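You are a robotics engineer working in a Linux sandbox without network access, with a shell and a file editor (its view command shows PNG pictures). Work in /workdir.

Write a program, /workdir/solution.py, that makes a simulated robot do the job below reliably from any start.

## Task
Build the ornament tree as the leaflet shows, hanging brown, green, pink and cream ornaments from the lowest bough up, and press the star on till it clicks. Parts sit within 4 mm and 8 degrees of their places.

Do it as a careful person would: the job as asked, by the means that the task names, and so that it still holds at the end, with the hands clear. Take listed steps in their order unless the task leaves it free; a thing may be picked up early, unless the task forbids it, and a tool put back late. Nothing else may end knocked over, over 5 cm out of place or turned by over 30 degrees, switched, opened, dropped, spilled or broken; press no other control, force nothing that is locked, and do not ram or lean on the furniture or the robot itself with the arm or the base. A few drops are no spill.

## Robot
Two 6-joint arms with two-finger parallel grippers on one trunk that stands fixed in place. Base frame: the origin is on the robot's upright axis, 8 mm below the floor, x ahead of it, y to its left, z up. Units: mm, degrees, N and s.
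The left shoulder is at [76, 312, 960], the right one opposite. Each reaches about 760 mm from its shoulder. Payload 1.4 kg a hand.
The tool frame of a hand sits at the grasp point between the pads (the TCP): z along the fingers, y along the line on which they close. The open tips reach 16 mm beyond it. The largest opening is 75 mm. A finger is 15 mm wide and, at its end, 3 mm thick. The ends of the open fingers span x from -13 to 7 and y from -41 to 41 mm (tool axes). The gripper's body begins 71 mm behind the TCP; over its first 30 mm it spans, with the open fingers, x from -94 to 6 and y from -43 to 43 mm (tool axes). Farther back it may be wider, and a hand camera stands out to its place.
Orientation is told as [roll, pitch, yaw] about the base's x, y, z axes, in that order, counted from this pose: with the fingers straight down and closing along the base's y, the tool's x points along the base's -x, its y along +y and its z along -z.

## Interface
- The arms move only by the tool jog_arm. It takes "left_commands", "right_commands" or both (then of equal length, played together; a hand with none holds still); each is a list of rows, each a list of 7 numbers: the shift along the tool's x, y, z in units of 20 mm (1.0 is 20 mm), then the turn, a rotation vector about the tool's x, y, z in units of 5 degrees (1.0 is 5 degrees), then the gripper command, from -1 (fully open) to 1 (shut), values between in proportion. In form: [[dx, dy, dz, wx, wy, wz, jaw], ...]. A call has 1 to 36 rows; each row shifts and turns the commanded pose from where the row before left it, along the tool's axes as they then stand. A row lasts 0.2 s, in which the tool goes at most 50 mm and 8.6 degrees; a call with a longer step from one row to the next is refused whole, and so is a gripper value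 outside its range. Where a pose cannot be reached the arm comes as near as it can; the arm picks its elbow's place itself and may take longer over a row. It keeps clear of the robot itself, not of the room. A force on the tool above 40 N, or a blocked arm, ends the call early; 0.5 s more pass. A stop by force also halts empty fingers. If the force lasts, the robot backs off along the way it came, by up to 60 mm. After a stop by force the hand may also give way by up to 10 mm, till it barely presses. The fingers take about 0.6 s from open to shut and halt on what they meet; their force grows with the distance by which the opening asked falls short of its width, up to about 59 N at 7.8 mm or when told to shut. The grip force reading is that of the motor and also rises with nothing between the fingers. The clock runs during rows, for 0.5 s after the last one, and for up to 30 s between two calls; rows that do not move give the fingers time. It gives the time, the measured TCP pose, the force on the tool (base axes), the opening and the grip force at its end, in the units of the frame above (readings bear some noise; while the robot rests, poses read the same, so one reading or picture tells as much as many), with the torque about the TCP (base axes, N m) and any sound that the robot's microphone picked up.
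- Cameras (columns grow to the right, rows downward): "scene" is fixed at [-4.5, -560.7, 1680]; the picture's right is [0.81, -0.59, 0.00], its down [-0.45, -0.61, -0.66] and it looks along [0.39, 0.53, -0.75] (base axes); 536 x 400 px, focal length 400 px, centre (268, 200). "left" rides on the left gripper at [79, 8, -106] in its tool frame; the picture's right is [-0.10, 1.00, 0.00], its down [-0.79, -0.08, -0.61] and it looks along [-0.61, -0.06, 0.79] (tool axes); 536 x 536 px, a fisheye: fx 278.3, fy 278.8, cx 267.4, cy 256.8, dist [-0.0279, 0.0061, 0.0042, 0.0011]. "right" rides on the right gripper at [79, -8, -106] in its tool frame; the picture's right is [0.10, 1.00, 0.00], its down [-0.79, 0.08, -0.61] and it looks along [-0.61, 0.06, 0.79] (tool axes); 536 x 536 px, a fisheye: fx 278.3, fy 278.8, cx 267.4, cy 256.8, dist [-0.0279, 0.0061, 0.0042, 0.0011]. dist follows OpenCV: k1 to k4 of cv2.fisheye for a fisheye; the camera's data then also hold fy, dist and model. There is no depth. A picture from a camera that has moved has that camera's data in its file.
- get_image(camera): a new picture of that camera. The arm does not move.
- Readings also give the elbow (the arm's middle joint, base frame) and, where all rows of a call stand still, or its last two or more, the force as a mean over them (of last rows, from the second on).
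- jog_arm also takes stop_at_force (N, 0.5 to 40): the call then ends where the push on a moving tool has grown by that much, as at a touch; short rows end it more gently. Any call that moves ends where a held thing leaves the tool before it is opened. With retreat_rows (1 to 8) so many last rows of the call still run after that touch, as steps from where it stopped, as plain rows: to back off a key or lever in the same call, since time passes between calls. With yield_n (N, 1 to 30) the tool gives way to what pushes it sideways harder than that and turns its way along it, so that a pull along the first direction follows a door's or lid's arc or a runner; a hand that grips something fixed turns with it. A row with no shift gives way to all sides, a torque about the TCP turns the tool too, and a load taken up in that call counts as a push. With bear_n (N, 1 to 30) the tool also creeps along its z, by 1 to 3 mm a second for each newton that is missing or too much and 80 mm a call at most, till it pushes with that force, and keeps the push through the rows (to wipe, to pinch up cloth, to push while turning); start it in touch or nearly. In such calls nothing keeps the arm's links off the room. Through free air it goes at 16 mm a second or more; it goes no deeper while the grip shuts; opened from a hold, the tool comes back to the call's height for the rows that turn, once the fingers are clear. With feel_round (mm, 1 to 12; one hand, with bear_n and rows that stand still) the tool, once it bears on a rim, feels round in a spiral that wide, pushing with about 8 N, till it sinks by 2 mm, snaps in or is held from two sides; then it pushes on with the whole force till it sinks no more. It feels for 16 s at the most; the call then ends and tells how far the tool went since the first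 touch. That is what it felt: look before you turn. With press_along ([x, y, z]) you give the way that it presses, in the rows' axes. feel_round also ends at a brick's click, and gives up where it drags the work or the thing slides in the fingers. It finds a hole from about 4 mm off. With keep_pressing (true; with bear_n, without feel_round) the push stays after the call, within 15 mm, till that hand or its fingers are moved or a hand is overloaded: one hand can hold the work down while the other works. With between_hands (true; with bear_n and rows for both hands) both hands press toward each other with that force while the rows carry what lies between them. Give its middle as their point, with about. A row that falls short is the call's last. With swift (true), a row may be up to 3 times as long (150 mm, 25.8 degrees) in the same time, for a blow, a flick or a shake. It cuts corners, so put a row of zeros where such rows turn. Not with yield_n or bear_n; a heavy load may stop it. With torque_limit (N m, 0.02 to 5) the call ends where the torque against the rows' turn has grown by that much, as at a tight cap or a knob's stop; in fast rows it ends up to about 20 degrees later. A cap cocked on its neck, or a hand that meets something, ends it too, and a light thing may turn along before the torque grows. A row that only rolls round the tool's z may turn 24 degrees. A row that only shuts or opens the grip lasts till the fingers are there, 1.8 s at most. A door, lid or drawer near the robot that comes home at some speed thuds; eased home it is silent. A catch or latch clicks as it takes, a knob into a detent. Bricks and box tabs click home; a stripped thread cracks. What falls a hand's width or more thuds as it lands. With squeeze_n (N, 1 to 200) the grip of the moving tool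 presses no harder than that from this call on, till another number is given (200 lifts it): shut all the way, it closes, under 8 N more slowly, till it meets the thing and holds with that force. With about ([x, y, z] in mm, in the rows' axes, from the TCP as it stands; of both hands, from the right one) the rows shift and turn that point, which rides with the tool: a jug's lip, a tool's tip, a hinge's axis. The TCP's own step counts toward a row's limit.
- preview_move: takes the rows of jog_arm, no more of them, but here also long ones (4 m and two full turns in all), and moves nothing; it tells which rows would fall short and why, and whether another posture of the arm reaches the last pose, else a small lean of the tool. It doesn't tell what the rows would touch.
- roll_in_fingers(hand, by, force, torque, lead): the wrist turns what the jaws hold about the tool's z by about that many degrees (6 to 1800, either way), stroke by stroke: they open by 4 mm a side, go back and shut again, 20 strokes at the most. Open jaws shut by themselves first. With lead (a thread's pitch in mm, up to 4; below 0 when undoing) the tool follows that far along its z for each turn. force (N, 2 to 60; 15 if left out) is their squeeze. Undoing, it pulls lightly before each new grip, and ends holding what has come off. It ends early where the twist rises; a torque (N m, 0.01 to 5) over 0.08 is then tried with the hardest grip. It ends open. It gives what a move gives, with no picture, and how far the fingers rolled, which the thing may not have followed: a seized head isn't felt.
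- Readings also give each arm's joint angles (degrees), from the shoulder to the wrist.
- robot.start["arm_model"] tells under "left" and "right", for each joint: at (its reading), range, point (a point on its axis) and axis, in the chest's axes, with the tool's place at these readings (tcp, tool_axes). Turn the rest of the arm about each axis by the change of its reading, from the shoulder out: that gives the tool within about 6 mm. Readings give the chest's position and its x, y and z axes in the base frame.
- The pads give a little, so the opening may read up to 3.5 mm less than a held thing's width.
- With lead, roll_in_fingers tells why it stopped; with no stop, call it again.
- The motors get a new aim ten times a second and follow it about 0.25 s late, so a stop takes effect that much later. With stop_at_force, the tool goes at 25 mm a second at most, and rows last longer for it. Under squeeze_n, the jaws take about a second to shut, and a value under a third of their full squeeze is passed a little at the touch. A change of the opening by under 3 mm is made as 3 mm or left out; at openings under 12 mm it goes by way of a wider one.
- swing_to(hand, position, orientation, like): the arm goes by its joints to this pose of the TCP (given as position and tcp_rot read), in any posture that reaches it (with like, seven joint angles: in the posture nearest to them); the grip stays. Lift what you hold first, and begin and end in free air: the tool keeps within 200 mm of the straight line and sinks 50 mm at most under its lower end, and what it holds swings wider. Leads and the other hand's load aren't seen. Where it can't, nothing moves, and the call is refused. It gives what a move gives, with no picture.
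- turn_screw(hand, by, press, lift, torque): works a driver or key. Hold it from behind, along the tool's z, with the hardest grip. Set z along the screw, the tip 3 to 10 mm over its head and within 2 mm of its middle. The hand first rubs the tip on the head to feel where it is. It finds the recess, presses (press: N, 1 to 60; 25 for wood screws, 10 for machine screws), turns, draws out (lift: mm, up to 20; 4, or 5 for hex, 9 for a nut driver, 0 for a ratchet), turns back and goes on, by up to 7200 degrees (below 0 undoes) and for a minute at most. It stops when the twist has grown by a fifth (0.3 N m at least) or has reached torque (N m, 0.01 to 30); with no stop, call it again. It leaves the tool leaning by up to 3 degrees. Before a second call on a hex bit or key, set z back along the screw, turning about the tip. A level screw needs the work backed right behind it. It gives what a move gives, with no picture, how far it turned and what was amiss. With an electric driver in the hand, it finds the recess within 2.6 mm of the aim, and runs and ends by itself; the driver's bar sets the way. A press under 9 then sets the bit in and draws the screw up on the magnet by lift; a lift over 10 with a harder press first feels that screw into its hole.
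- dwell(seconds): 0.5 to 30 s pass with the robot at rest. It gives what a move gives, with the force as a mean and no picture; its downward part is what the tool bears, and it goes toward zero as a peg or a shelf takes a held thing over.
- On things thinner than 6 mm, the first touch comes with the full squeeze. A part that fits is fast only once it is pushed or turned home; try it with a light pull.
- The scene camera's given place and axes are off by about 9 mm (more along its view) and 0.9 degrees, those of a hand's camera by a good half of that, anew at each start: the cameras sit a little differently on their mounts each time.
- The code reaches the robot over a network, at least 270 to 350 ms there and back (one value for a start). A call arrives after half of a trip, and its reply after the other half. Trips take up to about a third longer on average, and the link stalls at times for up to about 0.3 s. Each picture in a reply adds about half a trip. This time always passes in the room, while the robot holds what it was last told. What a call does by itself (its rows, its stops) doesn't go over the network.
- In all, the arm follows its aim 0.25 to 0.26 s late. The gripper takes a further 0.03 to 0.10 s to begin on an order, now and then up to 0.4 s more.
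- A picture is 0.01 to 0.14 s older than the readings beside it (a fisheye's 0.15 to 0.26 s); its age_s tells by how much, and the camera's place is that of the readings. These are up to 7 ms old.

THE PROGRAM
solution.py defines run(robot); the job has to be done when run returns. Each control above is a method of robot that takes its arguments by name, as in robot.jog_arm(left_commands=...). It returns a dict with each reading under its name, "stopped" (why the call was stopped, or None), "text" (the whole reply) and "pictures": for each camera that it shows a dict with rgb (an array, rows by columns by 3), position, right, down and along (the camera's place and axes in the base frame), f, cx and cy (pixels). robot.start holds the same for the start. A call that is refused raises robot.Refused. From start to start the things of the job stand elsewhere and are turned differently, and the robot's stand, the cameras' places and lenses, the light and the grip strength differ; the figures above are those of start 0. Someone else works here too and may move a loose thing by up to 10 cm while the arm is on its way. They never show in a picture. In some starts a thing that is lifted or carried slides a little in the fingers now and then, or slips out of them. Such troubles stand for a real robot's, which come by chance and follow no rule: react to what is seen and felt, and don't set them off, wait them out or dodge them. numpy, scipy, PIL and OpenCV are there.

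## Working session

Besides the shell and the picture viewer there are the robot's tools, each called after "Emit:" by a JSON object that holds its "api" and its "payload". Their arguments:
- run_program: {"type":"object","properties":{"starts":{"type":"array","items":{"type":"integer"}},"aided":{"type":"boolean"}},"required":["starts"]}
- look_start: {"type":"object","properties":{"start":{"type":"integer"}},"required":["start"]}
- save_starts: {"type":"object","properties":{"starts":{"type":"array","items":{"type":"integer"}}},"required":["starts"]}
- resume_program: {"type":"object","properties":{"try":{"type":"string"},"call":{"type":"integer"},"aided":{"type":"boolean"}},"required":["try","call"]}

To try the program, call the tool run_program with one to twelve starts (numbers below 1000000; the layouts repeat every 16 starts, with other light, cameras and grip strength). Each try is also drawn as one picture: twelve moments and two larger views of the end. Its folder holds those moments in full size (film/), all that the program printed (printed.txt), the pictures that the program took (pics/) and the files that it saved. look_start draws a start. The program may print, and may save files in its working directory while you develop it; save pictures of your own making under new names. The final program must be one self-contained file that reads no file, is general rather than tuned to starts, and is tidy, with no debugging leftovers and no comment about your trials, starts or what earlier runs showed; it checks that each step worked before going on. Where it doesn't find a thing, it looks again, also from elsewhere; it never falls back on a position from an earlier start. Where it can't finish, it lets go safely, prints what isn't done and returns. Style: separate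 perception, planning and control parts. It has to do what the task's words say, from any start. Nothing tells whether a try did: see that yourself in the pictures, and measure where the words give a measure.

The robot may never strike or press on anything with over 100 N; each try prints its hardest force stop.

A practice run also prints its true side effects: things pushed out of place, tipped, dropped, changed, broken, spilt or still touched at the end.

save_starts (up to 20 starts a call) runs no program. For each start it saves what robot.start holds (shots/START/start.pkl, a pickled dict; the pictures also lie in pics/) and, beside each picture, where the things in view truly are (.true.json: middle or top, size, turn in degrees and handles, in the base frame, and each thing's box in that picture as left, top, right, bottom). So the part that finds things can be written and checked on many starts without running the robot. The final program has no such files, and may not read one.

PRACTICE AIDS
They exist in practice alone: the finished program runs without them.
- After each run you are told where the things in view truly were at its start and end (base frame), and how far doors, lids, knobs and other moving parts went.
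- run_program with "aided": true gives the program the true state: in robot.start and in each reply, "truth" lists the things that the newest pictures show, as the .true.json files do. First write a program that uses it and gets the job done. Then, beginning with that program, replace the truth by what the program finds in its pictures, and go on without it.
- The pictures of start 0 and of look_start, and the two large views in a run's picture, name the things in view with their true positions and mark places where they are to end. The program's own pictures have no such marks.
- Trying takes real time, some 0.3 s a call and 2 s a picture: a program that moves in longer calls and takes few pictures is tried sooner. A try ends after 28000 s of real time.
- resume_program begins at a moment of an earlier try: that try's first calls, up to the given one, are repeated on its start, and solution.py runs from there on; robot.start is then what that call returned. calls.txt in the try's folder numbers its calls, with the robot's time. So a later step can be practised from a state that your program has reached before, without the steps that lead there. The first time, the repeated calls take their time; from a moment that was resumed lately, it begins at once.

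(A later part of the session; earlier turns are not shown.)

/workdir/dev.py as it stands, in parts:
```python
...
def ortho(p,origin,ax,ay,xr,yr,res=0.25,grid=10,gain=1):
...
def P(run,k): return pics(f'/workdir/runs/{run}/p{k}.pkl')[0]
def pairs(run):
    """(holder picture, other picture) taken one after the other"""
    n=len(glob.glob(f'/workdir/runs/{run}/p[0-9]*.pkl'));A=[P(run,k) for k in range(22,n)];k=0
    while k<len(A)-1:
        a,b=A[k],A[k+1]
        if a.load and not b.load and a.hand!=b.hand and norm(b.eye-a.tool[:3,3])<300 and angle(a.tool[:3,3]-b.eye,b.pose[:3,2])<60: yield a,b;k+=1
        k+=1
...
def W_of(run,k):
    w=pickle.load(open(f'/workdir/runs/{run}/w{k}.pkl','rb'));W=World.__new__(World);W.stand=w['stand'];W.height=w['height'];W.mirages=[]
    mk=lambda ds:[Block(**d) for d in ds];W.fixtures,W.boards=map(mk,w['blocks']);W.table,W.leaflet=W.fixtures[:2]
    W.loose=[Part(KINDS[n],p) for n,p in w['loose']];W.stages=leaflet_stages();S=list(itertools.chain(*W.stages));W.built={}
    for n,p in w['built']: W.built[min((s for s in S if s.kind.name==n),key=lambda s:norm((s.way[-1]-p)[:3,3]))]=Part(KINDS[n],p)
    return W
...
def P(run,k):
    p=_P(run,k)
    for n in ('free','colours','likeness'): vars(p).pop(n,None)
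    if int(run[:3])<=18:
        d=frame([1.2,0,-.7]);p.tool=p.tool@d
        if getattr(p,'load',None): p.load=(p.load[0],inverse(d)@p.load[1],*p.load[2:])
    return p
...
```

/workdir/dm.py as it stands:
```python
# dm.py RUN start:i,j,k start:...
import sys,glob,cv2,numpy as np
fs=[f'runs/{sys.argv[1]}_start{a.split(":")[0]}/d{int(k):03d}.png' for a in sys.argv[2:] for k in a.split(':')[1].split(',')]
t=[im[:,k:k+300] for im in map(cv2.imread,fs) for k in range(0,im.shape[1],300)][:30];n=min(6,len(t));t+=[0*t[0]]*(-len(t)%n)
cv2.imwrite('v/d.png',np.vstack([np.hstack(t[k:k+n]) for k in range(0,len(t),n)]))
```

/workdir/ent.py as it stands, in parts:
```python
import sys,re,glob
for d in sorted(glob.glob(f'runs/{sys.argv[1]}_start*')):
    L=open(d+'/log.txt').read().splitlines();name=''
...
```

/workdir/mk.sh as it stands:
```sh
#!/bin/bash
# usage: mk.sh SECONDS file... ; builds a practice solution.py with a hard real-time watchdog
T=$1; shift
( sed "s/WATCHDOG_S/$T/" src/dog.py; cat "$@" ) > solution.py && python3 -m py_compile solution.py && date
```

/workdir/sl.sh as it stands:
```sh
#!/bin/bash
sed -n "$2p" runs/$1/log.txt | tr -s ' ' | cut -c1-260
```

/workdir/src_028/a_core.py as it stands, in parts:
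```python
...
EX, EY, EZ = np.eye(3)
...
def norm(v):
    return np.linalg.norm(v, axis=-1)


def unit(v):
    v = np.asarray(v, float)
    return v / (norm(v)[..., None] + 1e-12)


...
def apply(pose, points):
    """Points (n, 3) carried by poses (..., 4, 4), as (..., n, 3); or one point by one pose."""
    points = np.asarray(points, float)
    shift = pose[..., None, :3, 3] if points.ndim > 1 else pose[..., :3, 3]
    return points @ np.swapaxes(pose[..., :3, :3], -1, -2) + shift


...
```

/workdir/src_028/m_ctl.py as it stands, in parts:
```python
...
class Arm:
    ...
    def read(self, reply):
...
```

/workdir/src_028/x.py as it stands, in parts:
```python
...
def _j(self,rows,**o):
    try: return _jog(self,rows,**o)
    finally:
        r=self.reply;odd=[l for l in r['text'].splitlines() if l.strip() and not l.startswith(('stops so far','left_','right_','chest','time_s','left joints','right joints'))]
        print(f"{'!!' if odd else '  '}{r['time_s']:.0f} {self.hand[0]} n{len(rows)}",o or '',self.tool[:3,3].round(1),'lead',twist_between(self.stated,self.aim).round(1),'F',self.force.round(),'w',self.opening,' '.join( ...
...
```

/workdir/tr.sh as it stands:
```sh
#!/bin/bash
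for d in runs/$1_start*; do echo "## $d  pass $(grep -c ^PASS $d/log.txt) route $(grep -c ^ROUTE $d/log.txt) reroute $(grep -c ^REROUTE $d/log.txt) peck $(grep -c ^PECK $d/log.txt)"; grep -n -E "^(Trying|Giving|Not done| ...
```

View /workdir/runs/028_start92/film.png

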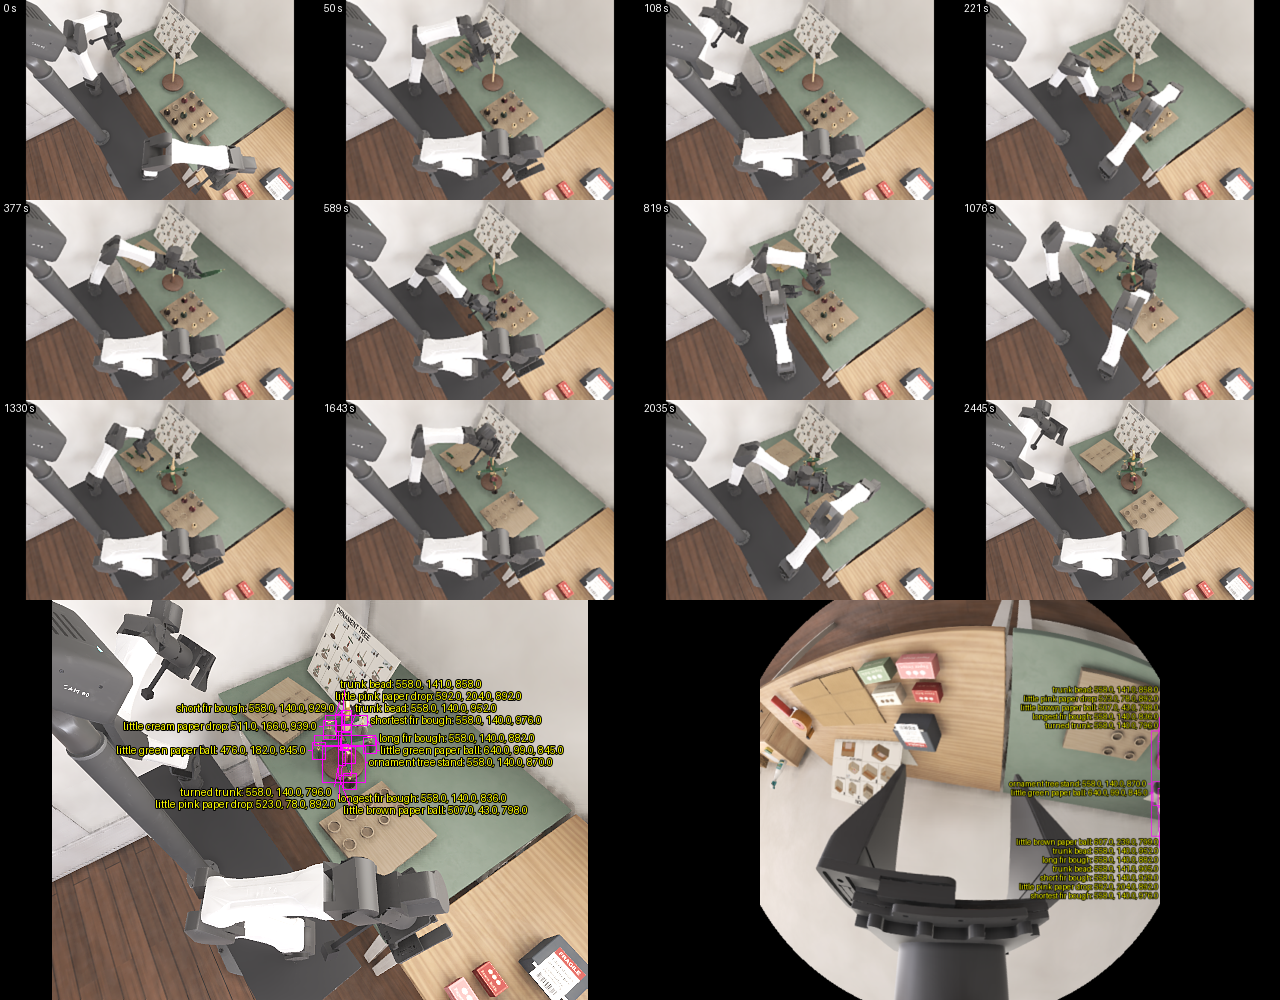

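```bash
cd /workdir; sed -i "s/'stops so far','left_'/'stops so far','head pan','left_'/" src/x.py; sed -i 's/| tr -s/| grep -v -E "[0-9] head pan" | head -25 | tr -s/' tr.sh
cat > fin.py <<'EOF'
# fin.py RUN : last review pictures of each try (needs the practice pickles)
exec(open('dev.py').read());ims=[]
for d in sorted(glob.glob(f'runs/{sys.argv[1]}_start*')):
    run=d[5:];n=len(glob.glob(d+'/p[0-9]*.pkl'));k=max(int(f.split('/w')[-1][:-4]) for f in glob.glob(d+'/w[0-9]*.pkl'));W=W_of(run,k)
    A=[P(run,j) for j in range(n-4,n)];c=apply(W.stand,[0,0,-70.])
    for ax in (1,0):
        p=max(A,key=lambda p:abs(unit((p.eye-c)*[1,1,0])@W.stand[:3,ax]));r=unit(np.cross(c-p.eye,EZ));u=np.cross(r,unit(c-p.eye))
        im=ortho(p,c,r,u,(-115,115),(-150,190),0.75,0,1.15);cv2.putText(im,run,(3,14),0,0.5,(0,0,255));ims.append(im)
ims+=[0*ims[0]]*(-len(ims)%6)
cv2.imwrite('v/fin.png',np.vstack([np.hstack(ims[k:k+6]) for k in range(0,len(ims),6)]))
EOF
timeout 300 python3 fin.py 028
```

```text
(no output)
```

View /workdir/v/fin.png

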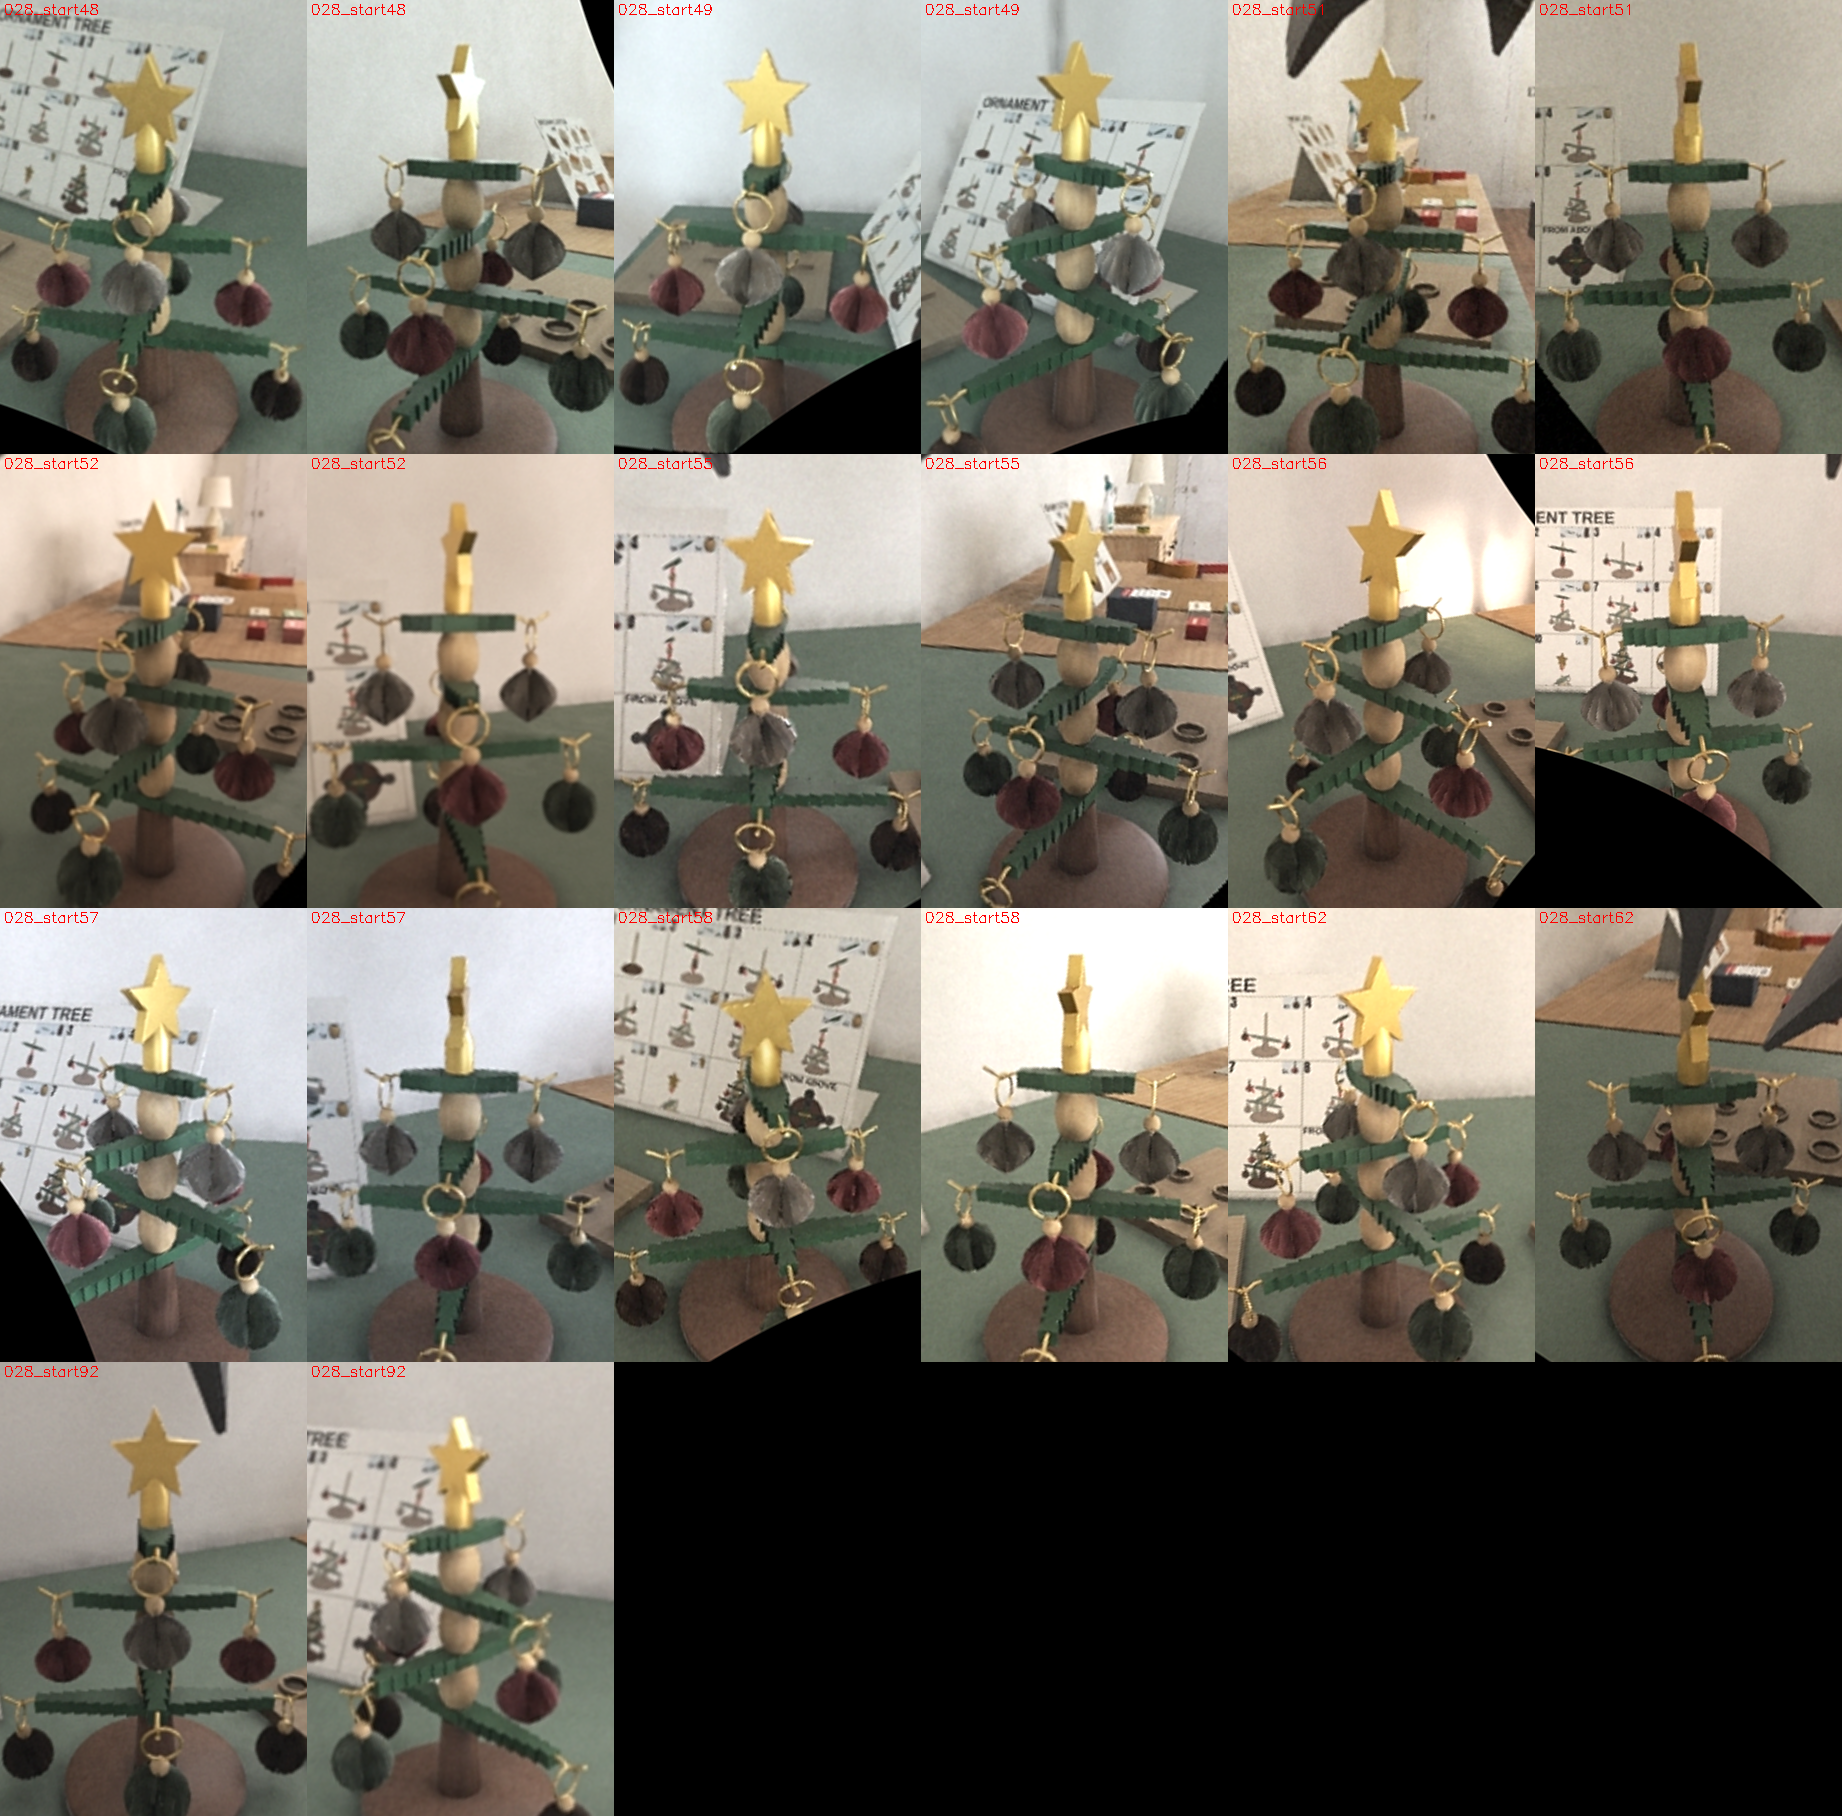

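```bash
cd /workdir; cat > t54.py <<'EOF'
import re,numpy as np
T={92:(-117,[(507,43,-118),(607,239,-116),(640,99,-27),(476,182,-25),(523,78,-126),(592,204,-118),(511,166,-25)]),
49:(162,[(669,-60,-18),(461,9,161),(539,-114,-106),(592,61,69),(496,-3,169),(633,-49,-18),(549,-78,-114)]),
48:(-65,[(449,122,-66),(360,323,-67),(488,261,25),(320,185,24),(374,287,-68),(435,157,-68),(356,200,23)]),
62:(25,[(421,101,-64),(326,299,116),(291,160,27),(457,240,-154),(342,265,-57),(408,137,-63),(325,177,24)]),
58:(-142,[(415,288,-53),(549,114,-52),(409,144,38),(554,258,38),(438,259,-51),(526,145,-53),(438,168,-141)]),
52:(180,[(269,350,179),(489,349,-180),(378,440,-89),(380,256,-89),(307,350,179),(451,349,2),(380,402,-88)]),
51:(-108,[(341,44,-15),(553,-13,-15),(420,-72,-107),(477,102,-106),(379,38,162),(515,-8,162),(432,-37,-115)]),
55:(167,[(551,248,-105),(496,36,75),(434,164,-14),(613,122,167),(508,72,-103),(540,212,-99),(471,155,166)]),
56:(-167,[(448,239,13),(234,191,-168),(360,124,-79),(322,304,-78),(272,197,16),(411,230,13),(330,266,-78)]),
57:(131,[(379,113,-49),(524,-51,-48),(520,90,41),(381,-30,-146),(404,85,-47),(497,-24,-51),(411,-6,42)])}
vec=lambda l,k=-1: np.array(re.findall(r'\[([^]]*)\]',l)[k].split(),float)
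rows=[]
for s,(y0,os_) in T.items():
    L=open(f'runs/028_start{s}/log.txt').read().splitlines();k=None
    for i,l in enumerate(L):
        if l.startswith('====='): k=l[6:8] if 'ball' in l or 'drop' in l else None
        if not k: continue
        if l.startswith(('ROUTE','REROUTE')) and 'None' not in l: cost=float(l.split()[-1])
        if l.startswith('HOVER'): h=vec(l);hi=i
        if l.startswith('CONFIRM True'):
            J=L[hi+1:hi+5];p=vec(J[1],0);lv=['br','gr','pi','cr'].index(k);o=min(os_[2*lv:2*lv+2],key=lambda o:np.hypot(*(p[:2]-o[:2])))
            if np.hypot(*(p[:2]-o[:2]))>40: continue
            e=(o[2]-y0+45)%90-45;sh=[x for x in L[:hi] if x.startswith('shot')][-1].split()[1]
            rows.append((abs(e),f'{s} {k} line{hi+1} shot{sh} err {e} cost {cost} hover {h.round().astype(int)} conf {vec(L[i-1])[5]:.0f} down {(vec(J[1],0)-vec(J[0],0)).round()} out {(vec(J[3],0)-vec(J[2],0)).round()} w',J[1].split(' w ')[1][:4]))
if __name__=='__main__':
  for r in sorted(rows,reverse=True)[:16]: print(*r[1:])
  print([r[1].split(' hover')[0] for r in sorted(rows,reverse=True)[16:] if 'cost 0.0' not in r[1]])
EOF
python3 t54.py | tr -s ' '
```

```text
Traceback (most recent call last):
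  File "/workdir/t54.py", line 25, in <module>
    rows.append((abs(e),f'{s} {k} line{hi+1} shot{sh} err {e} cost {cost} hover {h.round().astype(int)} conf {vec(L[i-1])[5]:.0f} down {(vec(J[1],0)-vec(J[0],0)).round()} out {(vec(J[3],0)-vec(J[2],0)).round()} w',J[1].split(' w ')[1][:4]))
                                                                                                                                                     ~~~^^^^^^^^
  File "/workdir/t54.py", line 12, in <lambda>
    vec=lambda l,k=-1: np.array(re.findall(r'\[([^]]*)\]',l)[k].split(),float)
                                ~~~~~~~~~~~~~~~~~~~~~~~~~~~~^^^
IndexError: list index out of range
```

```bash
cd /workdir; sed -i "s/J=L\[hi+1:hi+5\]/J=[x for x in L[hi+1:hi+7] if ' lead ' in x]/" t54.py; python3 t54.py | tr -s ' '
```

```text
92 pi line753 shot80 err -9 cost 0.0 hover [-2 -1 -1 -1 0 2] conf -11 down [ -2. 0. -12.] out [-53. -40. 81.] w 40.2
62 pi line719 shot75 err 8 cost 0.0 hover [-1 1 0 0 1 -1] conf -6 down [ 1. -0. -13.] out [-50. 66. 63.] w 40.2
57 gr line508 shot51 err -7 cost 0.0 hover [ 0 1 1 0 -1 0] conf -20 down [ 2. 2. -10.] out [-58. 0. 85.] w 37.4
51 cr line1082 shot114 err -7 cost 0.0 hover [ 2 -1 1 0 0 1] conf -9 down [ 0. -0. -12.] out [-50. -41. 81.] w 40.2
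49 pi line794 shot88 err 7 cost 1.5 hover [-1 -1 0 0 2 0] conf -8 down [ 1. 2. -12.] out [-69. 37. 71.] w 41.0
49 cr line1042 shot116 err -6 cost 0.0 hover [ 0 0 -2 3 -1 3] conf -7 down [ 3. 1. -13.] out [-47. -48. 77.] w 40.3
55 pi line794 shot82 err 4 cost 0.0 hover [0 1 1 0 0 0] conf 8 down [ 0. -1. -10.] out [-41. 72. 65.] w 39.8
56 pi line803 shot85 err 3 cost 0.0 hover [ 1 -2 6 -1 4 1] conf 8 down [ 3. 0. -8.] out [-32. -20. 98.] w 41.0
51 br line443 shot42 err 3 cost 0.0 hover [ 0 2 1 0 -1 0] conf -5 down [ 0. 0. -9.] out [ -3. -70. 78.] w 39.9
51 br line318 shot29 err 3 cost 0.0 hover [-1 -1 -3 0 0 0] conf 2 down [ 0. -3. -11.] out [-22. -8. 37.] w 37.5
49 gr line609 shot66 err -3 cost 0.0 hover [ 0 -1 1 0 0 0] conf -6 down [ 0. 0. -14.] out [-58. 79. 34.] w 39.5
48 pi line760 shot79 err -3 cost 0.0 hover [ 1 -1 -2 0 0 -1] conf -7 down [ 0. 1. -11.] out [-18. -75. 70.] w 40.3
48 pi line715 shot74 err -3 cost 0.0 hover [ 0 0 -2 0 0 -3] conf -5 down [ 0. -0. -11.] out [-8. 69. 78.] w 40.3
92 gr line476 shot49 err 2 cost 0.0 hover [ 1 -2 -2 0 -2 2] conf 17 down [ 1. 0. -10.] out [-65. -22. 77.] w 38.9
92 cr line970 shot104 err 2 cost 0.0 hover [ 0 -1 0 -1 0 0] conf 2 down [ 2. -1. -11.] out [-81. -37. 54.] w 40.8
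62 pi line765 shot80 err 2 cost 0.0 hover [2 0 0 0 0 1] conf -3 down [ 3. 0. -11.] out [-12. -80. 63.] w 40.4
['52 pi line801 shot83 err 2 cost 1.2', '92 br line281 shot27 err 1 cost 1.1', '62 br line238 shot22 err 1 cost 2.3', '57 br line256 shot24 err 1 cost 1.1', '56 br line376 shot36 err -1 cost 1.1', '52 br line270 shot24 err -1 cost 0.9', '92 gr line560 shot58 err 0 cost 0.9', '58 gr line483 shot48 err 0 cost 2.6', '49 br line357 shot37 err 0 cost 1.8']
```

```bash
cd /workdir; python3 dm.py 028 92:79,80,81 62:74,75,76 57:50,51,52 51:113,114,115 49:115,116,117
```

```text
(no output)
```

View /workdir/v/d.png

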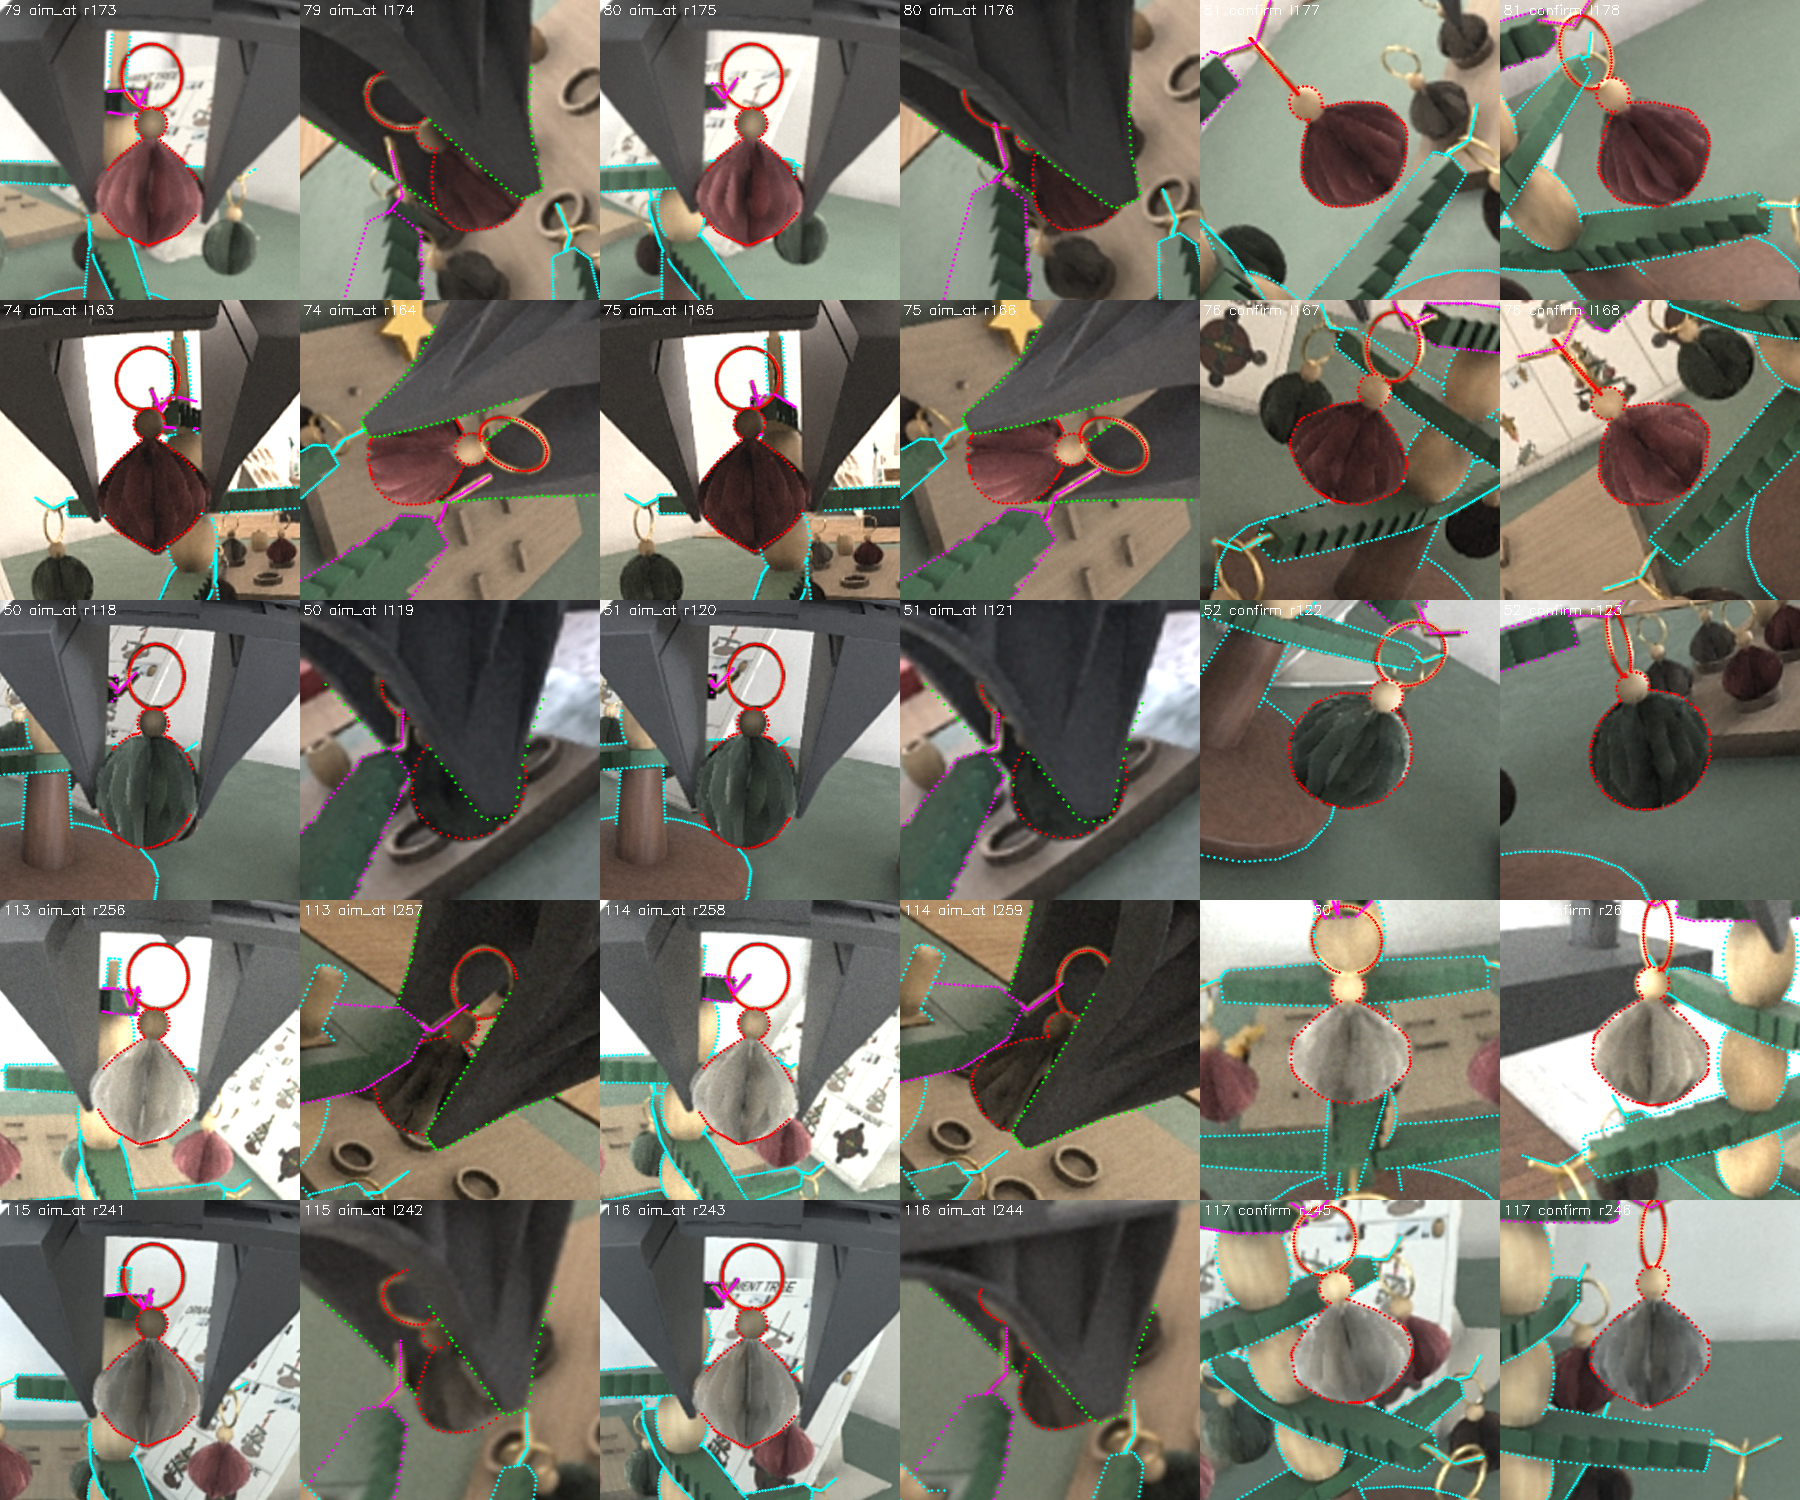

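```bash
cd /workdir; ./sl.sh 028_start92 750,760; head -3 runs/028_start92/calls.txt | cut -c1-300; awk '$0 ~ /14[0-9][0-9]\.|15[0-4][0-9]\./' runs/028_start92/calls.txt | cut -c1-100 | sed -n 1,60p | tr '\n' ';' | tr -s ' '; python3 - <<'EOF'
import json,glob
t=json.load(open(glob.glob('/workdir/shots/0/pics/*scene*.true.json')[0]));print({k:v for k,v in t.items() if k!='things'});print([x for x in t['things'] if 'pink' in x['name']][0])
EOF
cat src/dog.py; sed -n 140,270p src/a_core.py | grep -n "def \|class "
```

```text
 inhand [ 0.3 0.1 -0.2 0.4 0. 0.8] discord [-0.6 -0.1 -1.3]
 limb 0.72 [ 0. 0.3 0. -0. -0. 0. ]
 limb 0.56 [-0.3 -0.2 0.3 0.2 0.1 0.5]
HOVER [-1.6 -1.2 -1. -0.7 0.5 1.5]
 1493 r n5 [525.2 72.8 890.4] lead [-0.4 -0.2 -3. -0.1 0.2 0. ] F [-5. -3. -0.] w 40.2 
 1495 r n5 [523.6 73.2 878. ] lead [ 0.9 -0.1 -3.1 0. 0.2 0. ] F [ 1. -0. 1.] w 40.2 
 1496 r n1 [523.6 73.1 877.1] lead [ 0.9 -0. -2.2 0.2 0. 0. ] F [-2. -2. 0.] w 55.4 
 1500 r n14 [470.3 33.1 957.7] lead [-0.1 0.1 -2. -0.2 0.4 -0.2] F [6. 4. 1.] w 55.4 
 1504 r n19 [ 223.7 -431.5 1102. ] lead [-1.3 1.3 -1.9 0.2 0.2 -0.2] F [-1. 1. -2.] w 55.4 
 1507 l n11 [438.5 67.7 910.3] lead [ 0.1 -1.5 0.1 -0.2 -0.1 0.4] F [-1. 1. 0.] w 35.9 
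 1510 l n9 [465.5 -15.2 926.9] lead [-0.8 -0.4 -0.7 -0.1 -0. -0. ] F [-2. 4. -1.] w 35.9 
1 2.1 s jog_arm
2 4.1 s jog_arm
3 6.2 s jog_arm
497 1407.1 s jog_arm;498 1407.4 s get_image;499 1407.9 s get_image;500 1411.0 s jog_arm;501 1413.8 s jog_arm;502 1415.4 s jog_arm;503 1419.1 s jog_arm;504 1427.3 s jog_arm;505 1428.5 s jog_arm;506 1431.6 s jog_arm;507 1431.9 s get_image;508 1434.8 s jog_arm;509 1435.1 s get_image;510 1441.8 s jog_arm;511 1447.9 s jog_arm;512 1448.3 s get_image;513 1452.0 s jog_arm;514 1452.3 s get_image;515 1457.8 s jog_arm;516 1462.0 s jog_arm;517 1462.3 s get_image;518 1464.3 s jog_arm;519 1466.7 s jog_arm;520 1468.8 s jog_arm;521 1471.0 s jog_arm;522 1474.7 s jog_arm;523 1481.4 s jog_arm;524 1481.8 s get_image;525 1482.2 s get_image;526 1487.6 s jog_arm;527 1487.9 s get_image;528 1488.4 s get_image;529 1492.8 s jog_arm;530 1494.6 s jog_arm;531 1495.8 s jog_arm;532 1499.5 s jog_arm;533 1504.2 s jog_arm;534 1507.2 s jog_arm;535 1507.5 s get_image;536 1510.4 s jog_arm;537 1510.7 s get_image;538 1517.8 s jog_arm;539 1522.1 s jog_arm;540 1522.4 s get_image;541 1526.5 s jog_arm;542 1526.8 s get_image;543 1531.3 s jog_arm;544 1535.8 s jog_arm;545 1542.9 s jog_arm;546 1543.2 s get_image;547 1545.1 s jog_arm;548 1547.6 s jog_arm;549 1549.6 s jog_arm;{'time_s': 0.0}
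{'name': 'little pink paper drop', 'centre': [519.0, 35.0, 804.0], 'size': [44.0, 44.0, 77.0], 'yaw': -78.0, 'tilt': 0, 'foot_top_z': [766.0, 842.0], 'box': [276, 178, 291, 199]}
import faulthandler as _fh, sys as _sys
_fh.dump_traceback_later(WATCHDOG_S, exit=True, file=open('watchdog.txt','w'))
_sys.stdout=open('log.txt','w',buffering=1)
23:    def __init__(self, hand, errors=USUAL):
27:    def set_errors(self, errors):
34:    def links(self, joints):
44:    def tool(self, joints):
47:    def solve(self, tool):
65:    def slack(self, joints):
71:    def deflection(self, joints):
83:    def give(self, joints):
88:    def joints(self, readings):
91:    def readings(self, joints):
96:class Block:
104:    def distance(self, points):
112:    def carried(self, pose):
116:class Cluster:
119:    def __init__(self, spheres):
124:    def distance(self, points):
128:def box(low, high):
```

```bash
cd /workdir; cat > src/y4.py <<'EOF'
import numpy as np
from scipy.spatial.transform import Rotation as R
np.set_printoptions(precision=1,suppress=True)
def run(robot):
    S=dict(r=robot.start,jaw=1.);rng=np.random.default_rng(SEED)
    def axes(): return R.from_euler('xyz',S['r']['right_tcp_rot'],degrees=True).as_matrix()@np.diag([-1.,1,-1])
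    def pos(): return np.array(S['r']['right_position'])
    def mv(d,w=(0,0,0),n=4,**o):
        A=axes();S['r']=robot.jog_arm(right_commands=[[*(A.T@d/20/n),*(A.T@w/5/n),S['jaw']]]*n,**o)
    def to(p,A):
        for g in (1,.7): mv(g*(p-pos()),g*R.from_matrix(A@axes().T).as_rotvec(degrees=True))
    def jaw(w,**o): S['jaw']=1-w/37.5;mv(np.zeros(3),n=1,**o)
    def tr():
        T=robot.get_image(camera='scene')['truth']
        if not any('pink' in t['name'] and abs(t['centre'][1]-77)<25 for t in T): T=T+robot.get_image(camera='right')['truth']
        b=[t for t in T if t['name'].startswith('short fir')]
        if b: S['b']=b[0]
        b=S['b'];t=min((t for t in T if 'pink' in t['name']),key=lambda t:np.linalg.norm(np.subtract(t['centre'],[523,77,892])))
        y=(b['yaw']+119+90)%180-90-119;S['B']=B=R.from_euler('z',y,degrees=True).as_matrix()
        return B.T@(np.array(t['centre'])-b['centre'])-[72.4,0,-37],(t['yaw']-y+90)%180-90,t['tilt']
    print('held',*tr());mv(np.array([-1.6,.4,-12.4]),n=5);print('low',*tr());P0,A0=pos()-S['B']@tr()[0],axes()
    jaw(55.4)
    for _ in range(10): print('  ',*tr())
    jaw(75)
    for d in (1,1,2,2,3,5,5,10,10,20): robot.dwell(seconds=d);print('  dwell',d,*tr())
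    for k in range(36):
        to(P0,A0);jaw(0,squeeze_n=4.);mv(np.array([0,0,9.]));c,y,t=tr()
        off=rng.uniform([-3,-4.5,-1.5],[3,4.5,5]);yaw=rng.uniform(-8,8)
        mv(S['B']@((off-c)*[1,1,0]),np.array([0,0,yaw-y]));mv((off-c)*[0,0,1]);pre=tr()
        jaw(55.4);robot.dwell(seconds=1);jaw(75);to(P0,A0);robot.dwell(seconds=25);a=tr();robot.dwell(seconds=.7);b=tr()
        print('T',k,'want',off,round(yaw),'pre',*pre,'post',*a,b[1:])
EOF
sed -i 's/SEED/0/' src/y4.py; ./mk.sh 4500 src/y4.py
```

```text
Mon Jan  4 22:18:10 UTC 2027
```

Emit:
{"api": "resume_program", "payload": {"try": "028_start92", "call": 529, "aided": true}}

```text
start 92: the program ran to its end; ended at 3327 s after 648 calls; force stops 0; side effects: none; picture: runs/029_start92/film.png
truly, at the start (base frame, mm): ornament tree stand middle [562.0, 130.0, 870.0], turned -110.0 degrees; turned trunk middle [449.0, -336.0, 758.0], turned 1.0 degrees; longest fir bough middle [637.0, 520.0, 775.0], turned -80.0 degrees; little brown paper ball middle [368.0, -56.0, 798.0], turned -89.0 degrees; little brown paper ball middle [369.0, -136.0, 798.0], turned -89.0 degrees; trunk bead middle [446.0, -230.0, 777.0], turned -89.0 degrees; long fir bough middle [574.0, 509.0, 775.0], turned -80.0 degrees; little green paper ball middle [374.0, -271.0, 798.0], turned 130.0 degrees; little green paper ball middle [443.0, -135.0, 798.0], turned -89.0 degrees; trunk bead middle [511.0, -229.0, 777.0], turned -89.0 degrees; short fir bough middle [512.0, 498.0, 775.0], turned -80.0 degrees; little pink paper drop middle [516.0, -54.0, 798.0], turned -89.0 degrees; little pink paper drop middle [517.0, -134.0, 798.0], turned -89.0 degrees; trunk bead middle [576.0, -229.0, 777.0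], turned -89.0 degrees; shortest fir bough middle [441.0, 542.0, 775.0], turned -80.0 degrees; little cream paper drop middle [590.0, -53.0, 798.0], turned -89.0 degrees
truly, at the end (base frame, mm): ornament tree stand middle [558.0, 140.0, 870.0], turned -117.0 degrees; turned trunk middle [558.0, 140.0, 796.0], turned 154.0 degrees; longest fir bough middle [558.0, 140.0, 836.0], turned 63.0 degrees; little brown paper ball middle [507.0, 42.0, 799.0], turned -119.0 degrees; little brown paper ball middle [606.0, 238.0, 799.0], turned -116.0 degrees; trunk bead middle [446.0, -230.0, 777.0], turned -89.0 degrees; long fir bough middle [558.0, 140.0, 882.0], turned -27.0 degrees; little green paper ball middle [640.0, 99.0, 845.0], turned -26.0 degrees; little green paper ball middle [475.0, 180.0, 845.0], turned -23.0 degrees; trunk bead middle [557.0, 140.0, 905.0], turned -26.0 degrees; short fir bough middle [558.0, 140.0, 930.0], turned 63.0 degrees; little pink paper drop middle [525.0, 76.0, 890.0], turned -121.0 degrees; little pink paper drop middle [517.0, -134.0, 798.0], turned -89.0 degrees; trunk bead middle [558.0, 140.0, 858.0], turned 153.0 degrees; shortest fir bough middle [441.0, 542.0, 775.0], turned -80.0 degrees; little cream paper drop middle [589.0, -53.0, 798.0], turned -89.0 degrees
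```

```bash
cd /workdir; tr -s ' ' < runs/029_start92/log.txt
```

```text
held [-0.4 0.6 13. ] -11.0 2
low [ 0.5 -1.2 0. ] -11.0 2
 [-0.4 -0.3 -3. ] -8.0 3
 [-0.4 -0.3 -3. ] -8.0 3
 [-0.4 -0.3 -3. ] -8.0 3
 [-0.4 -0.3 -3. ] -8.0 3
 [-0.4 -0.3 -3. ] -8.0 3
 [-0.4 -0.3 -3. ] -8.0 3
 [-0.4 -0.3 -3. ] -8.0 3
 [-0.4 -0.3 -3. ] -8.0 3
 [-0.4 -0.3 -3. ] -8.0 3
 [-0.4 -0.3 -3. ] -8.0 3
 dwell 1 [-0.4 -0.3 -3. ] -8.0 3
 dwell 1 [-0.4 -0.3 -3. ] -8.0 3
 dwell 2 [-0.4 -0.3 -3. ] -8.0 3
 dwell 2 [-0.4 -0.3 -3. ] -8.0 3
 dwell 3 [-0.4 -0.3 -3. ] -8.0 3
 dwell 5 [-0.4 -0.3 -3. ] -8.0 3
 dwell 5 [-0.4 -0.3 -3. ] -8.0 3
 dwell 10 [-0.4 -0.3 -3. ] -8.0 3
 dwell 10 [-0.4 -0.3 -3. ] -8.0 3
 dwell 20 [-0.4 -0.3 -3. ] -8.0 3
T 0 want [ 0.8 -2.1 -1.2] -8 pre [ 1.4 -1.7 -1. ] -7.0 2 post [-0.4 -0.3 -3. ] -4.0 4 (-4.0, 4)
T 1 want [1.9 3.7 2.4] 4 pre [2.3 1. 4. ] 4.0 3 post [ 0.1 -1.2 -3. ] 3.0 3 (3.0, 3)
T 2 want [0.3 3.9 3.8] -8 pre [-0.4 -1.9 6. ] -11.0 3 post [-0.4 -0.3 -3. ] -6.0 4 (-6.0, 4)
T 3 want [ 2.1 -4.2 3.2] -5 pre [ 2.3 -3.5 4. ] -5.0 2 post [-0.4 -0.3 -3. ] -3.0 4 (-3.0, 4)
T 4 want [2.2 0.4 0.4] -1 pre [ 1.4 -1.7 4. ] -2.0 3 post [-0.4 -0.3 -3. ] 0.0 4 (0.0, 4)
T 5 want [-2.8 -3.4 2.9] 2 pre [-0.8 -3.9 2. ] 2.0 3 post [-0.4 -0.3 -3. ] 1.0 4 (1.0, 4)
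T 6 want [ 0.7 -1. 5. ] 8 pre [ 0.5 -4.4 6. ] 8.0 3 post [-0.4 -0.3 -3. ] 5.0 4 (5.0, 4)
T 7 want [1.1 1.4 3. ] -2 pre [ 1. -0.2 7. ] -4.0 3 post [-0.4 -0.3 -3. ] -2.0 4 (-2.0, 4)
T 8 want [-2.2 2. 1.9] -3 pre [-1.7 0.1 3. ] -3.0 3 post [-0.4 -0.3 -3. ] -2.0 4 (-2.0, 4)
T 9 want [-0.1 3.5 4.6] -2 pre [-1.3 1.4 8. ] -2.0 3 post [-0.4 -0.3 -3. ] -1.0 4 (-1.0, 4)
T 10 want [ 0.4 -1.6 2.4] -3 pre [1.4 0.6 8. ] -3.0 3 post [-0.4 -0.3 -3. ] -1.0 4 (-1.0, 4)
T 11 want [-0.7 3.5 -0. ] 2 pre [-0.4 1.9 0. ] 2.0 1 post [-0.4 1.9 -3. ] 2.0 3 (2.0, 3)
T 12 want [-2.5 3. 3.6] -4 pre [-0.8 3.8 6. ] -4.0 4 post [-0.4 1.9 -3. ] -2.0 4 (-2.0, 4)
T 13 want [ 2.3 -4. 0.7] -6 pre [ 3.2 -2.1 4. ] -6.0 6 post [-0.4 1.9 -3. ] -2.0 4 (-2.0, 4)
T 14 want [-0.3 2.7 -0. ] -7 pre [1.4 3.7 1. ] -7.0 5 post [-0.4 1.9 -3. ] -2.0 4 (-2.0, 4)
T 15 want [-0.6 -2.7 -0.9] 1 pre [-0.4 -3.8 2. ] 1.0 5 post [-0.4 -0.3 -3. ] 2.0 1 (2.0, 1)
T 16 want [-1.2 1.5 -0.2] 7 pre [-0.9 -2.9 1. ] 7.0 1 post [-0.4 -0.3 -3. ] 2.0 4 (2.0, 4)
T 17 want [-0.8 -3.6 2.6] 7 pre [-1.4 -6.5 5. ] 7.0 3 post [-0.4 -0.3 -3. ] 5.0 4 (5.0, 4)
T 18 want [-0.4 4.1 1.7] -1 pre [ 0.1 -0.6 4. ] -4.0 3 post [-0.4 -1.6 -3. ] -4.0 4 (-4.0, 4)
T 19 want [0.7 4.5 4.7] -1 pre [0.5 3.3 7. ] -1.0 2 post [-0.4 1.9 -3. ] 0.0 3 (0.0, 3)
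T 20 want [ 1.5 -0. 1.9] 5 pre [-0.4 -2.6 3. ] 4.0 4 post [-0.4 -0.3 -3. ] 2.0 4 (2.0, 4)
T 21 want [-0.5 2.1 3.1] 7 pre [-2.2 -1.3 6. ] 7.0 4 post [-0.4 -0.3 -3. ] 5.0 4 (5.0, 4)
T 22 want [-2.3 2.1 4.5] 7 pre [-3.5 -0.8 9. ] 7.0 4 post [ 0. 1. -3.] 6.0 1 (6.0, 1)
T 23 want [-2.9 3.3 4.9] 7 pre [-4.4 1. 9. ] 7.0 2 post [-0.4 1.9 -3. ] 7.0 3 (7.0, 3)
T 24 want [-2.1 4.3 4.3] 5 pre [-2.2 2. 7. ] 6.0 3 post [-0.4 1.9 -3. ] 6.0 2 (6.0, 2)
T 25 want [-0.1 -2.4 3.7] 7 pre [ 1.4 -1.7 5. ] 7.0 4 post [-0.4 1.9 -3. ] 5.0 3 (5.0, 3)
T 26 want [-1.4 0.4 1.4] 7 pre [-1.3 0.2 3. ] 7.0 4 post [-0.4 1.9 -3. ] 6.0 3 (6.0, 3)
T 27 want [-2.8 2.1 2.5] -8 pre [-2.1 -0.5 3. ] -9.0 3 post [-0.4 0.6 -3. ] -4.0 4 (-4.0, 4)
T 28 want [ 1.3 -4.4 3.4] 0 pre [ 1.3 -5.2 5. ] 0.0 6 post [-0.4 -0.3 -3. ] -2.0 4 (-2.0, 4)
T 29 want [ 2.6 -3.9 4. ] -7 pre [ 1.8 -3.9 7. ] -7.0 4 post [-0.4 -0.3 -3. ] -4.0 4 (-4.0, 4)
T 30 want [-0.9 -0.6 4.8] 1 pre [ 0. -2.5 6. ] 1.0 3 post [-0.4 -0.3 -3. ] 0.0 4 (0.0, 4)
T 31 want [-1.4 -2.3 4.3] -4 pre [-2.2 -1.3 8. ] -4.0 4 post [-0.4 -0.3 -3. ] -3.0 4 (-3.0, 4)
T 32 want [-2.3 -1.9 2.3] 1 pre [-2.2 -2.5 6. ] 0.0 2 post [-0.4 -0.3 -3. ] 0.0 4 (0.0, 4)
T 33 want [1.9 0.5 0.4] -1 pre [ 1.8 -0.3 3. ] -1.0 3 post [-0.4 -0.3 -3. ] -2.0 4 (-2.0, 4)
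T 34 want [1.9 1.1 4.7] -2 pre [2.7 0.1 5. ] -2.0 2 post [-0.4 -0.3 -3. ] -2.0 3 (-2.0, 3)
T 35 want [0.3 0.8 4. ] -6 pre [0.5 0.1 5. ] -6.0 3 post [-0.4 -0.3 -3. ] -4.0 4 (-4.0, 4)
```

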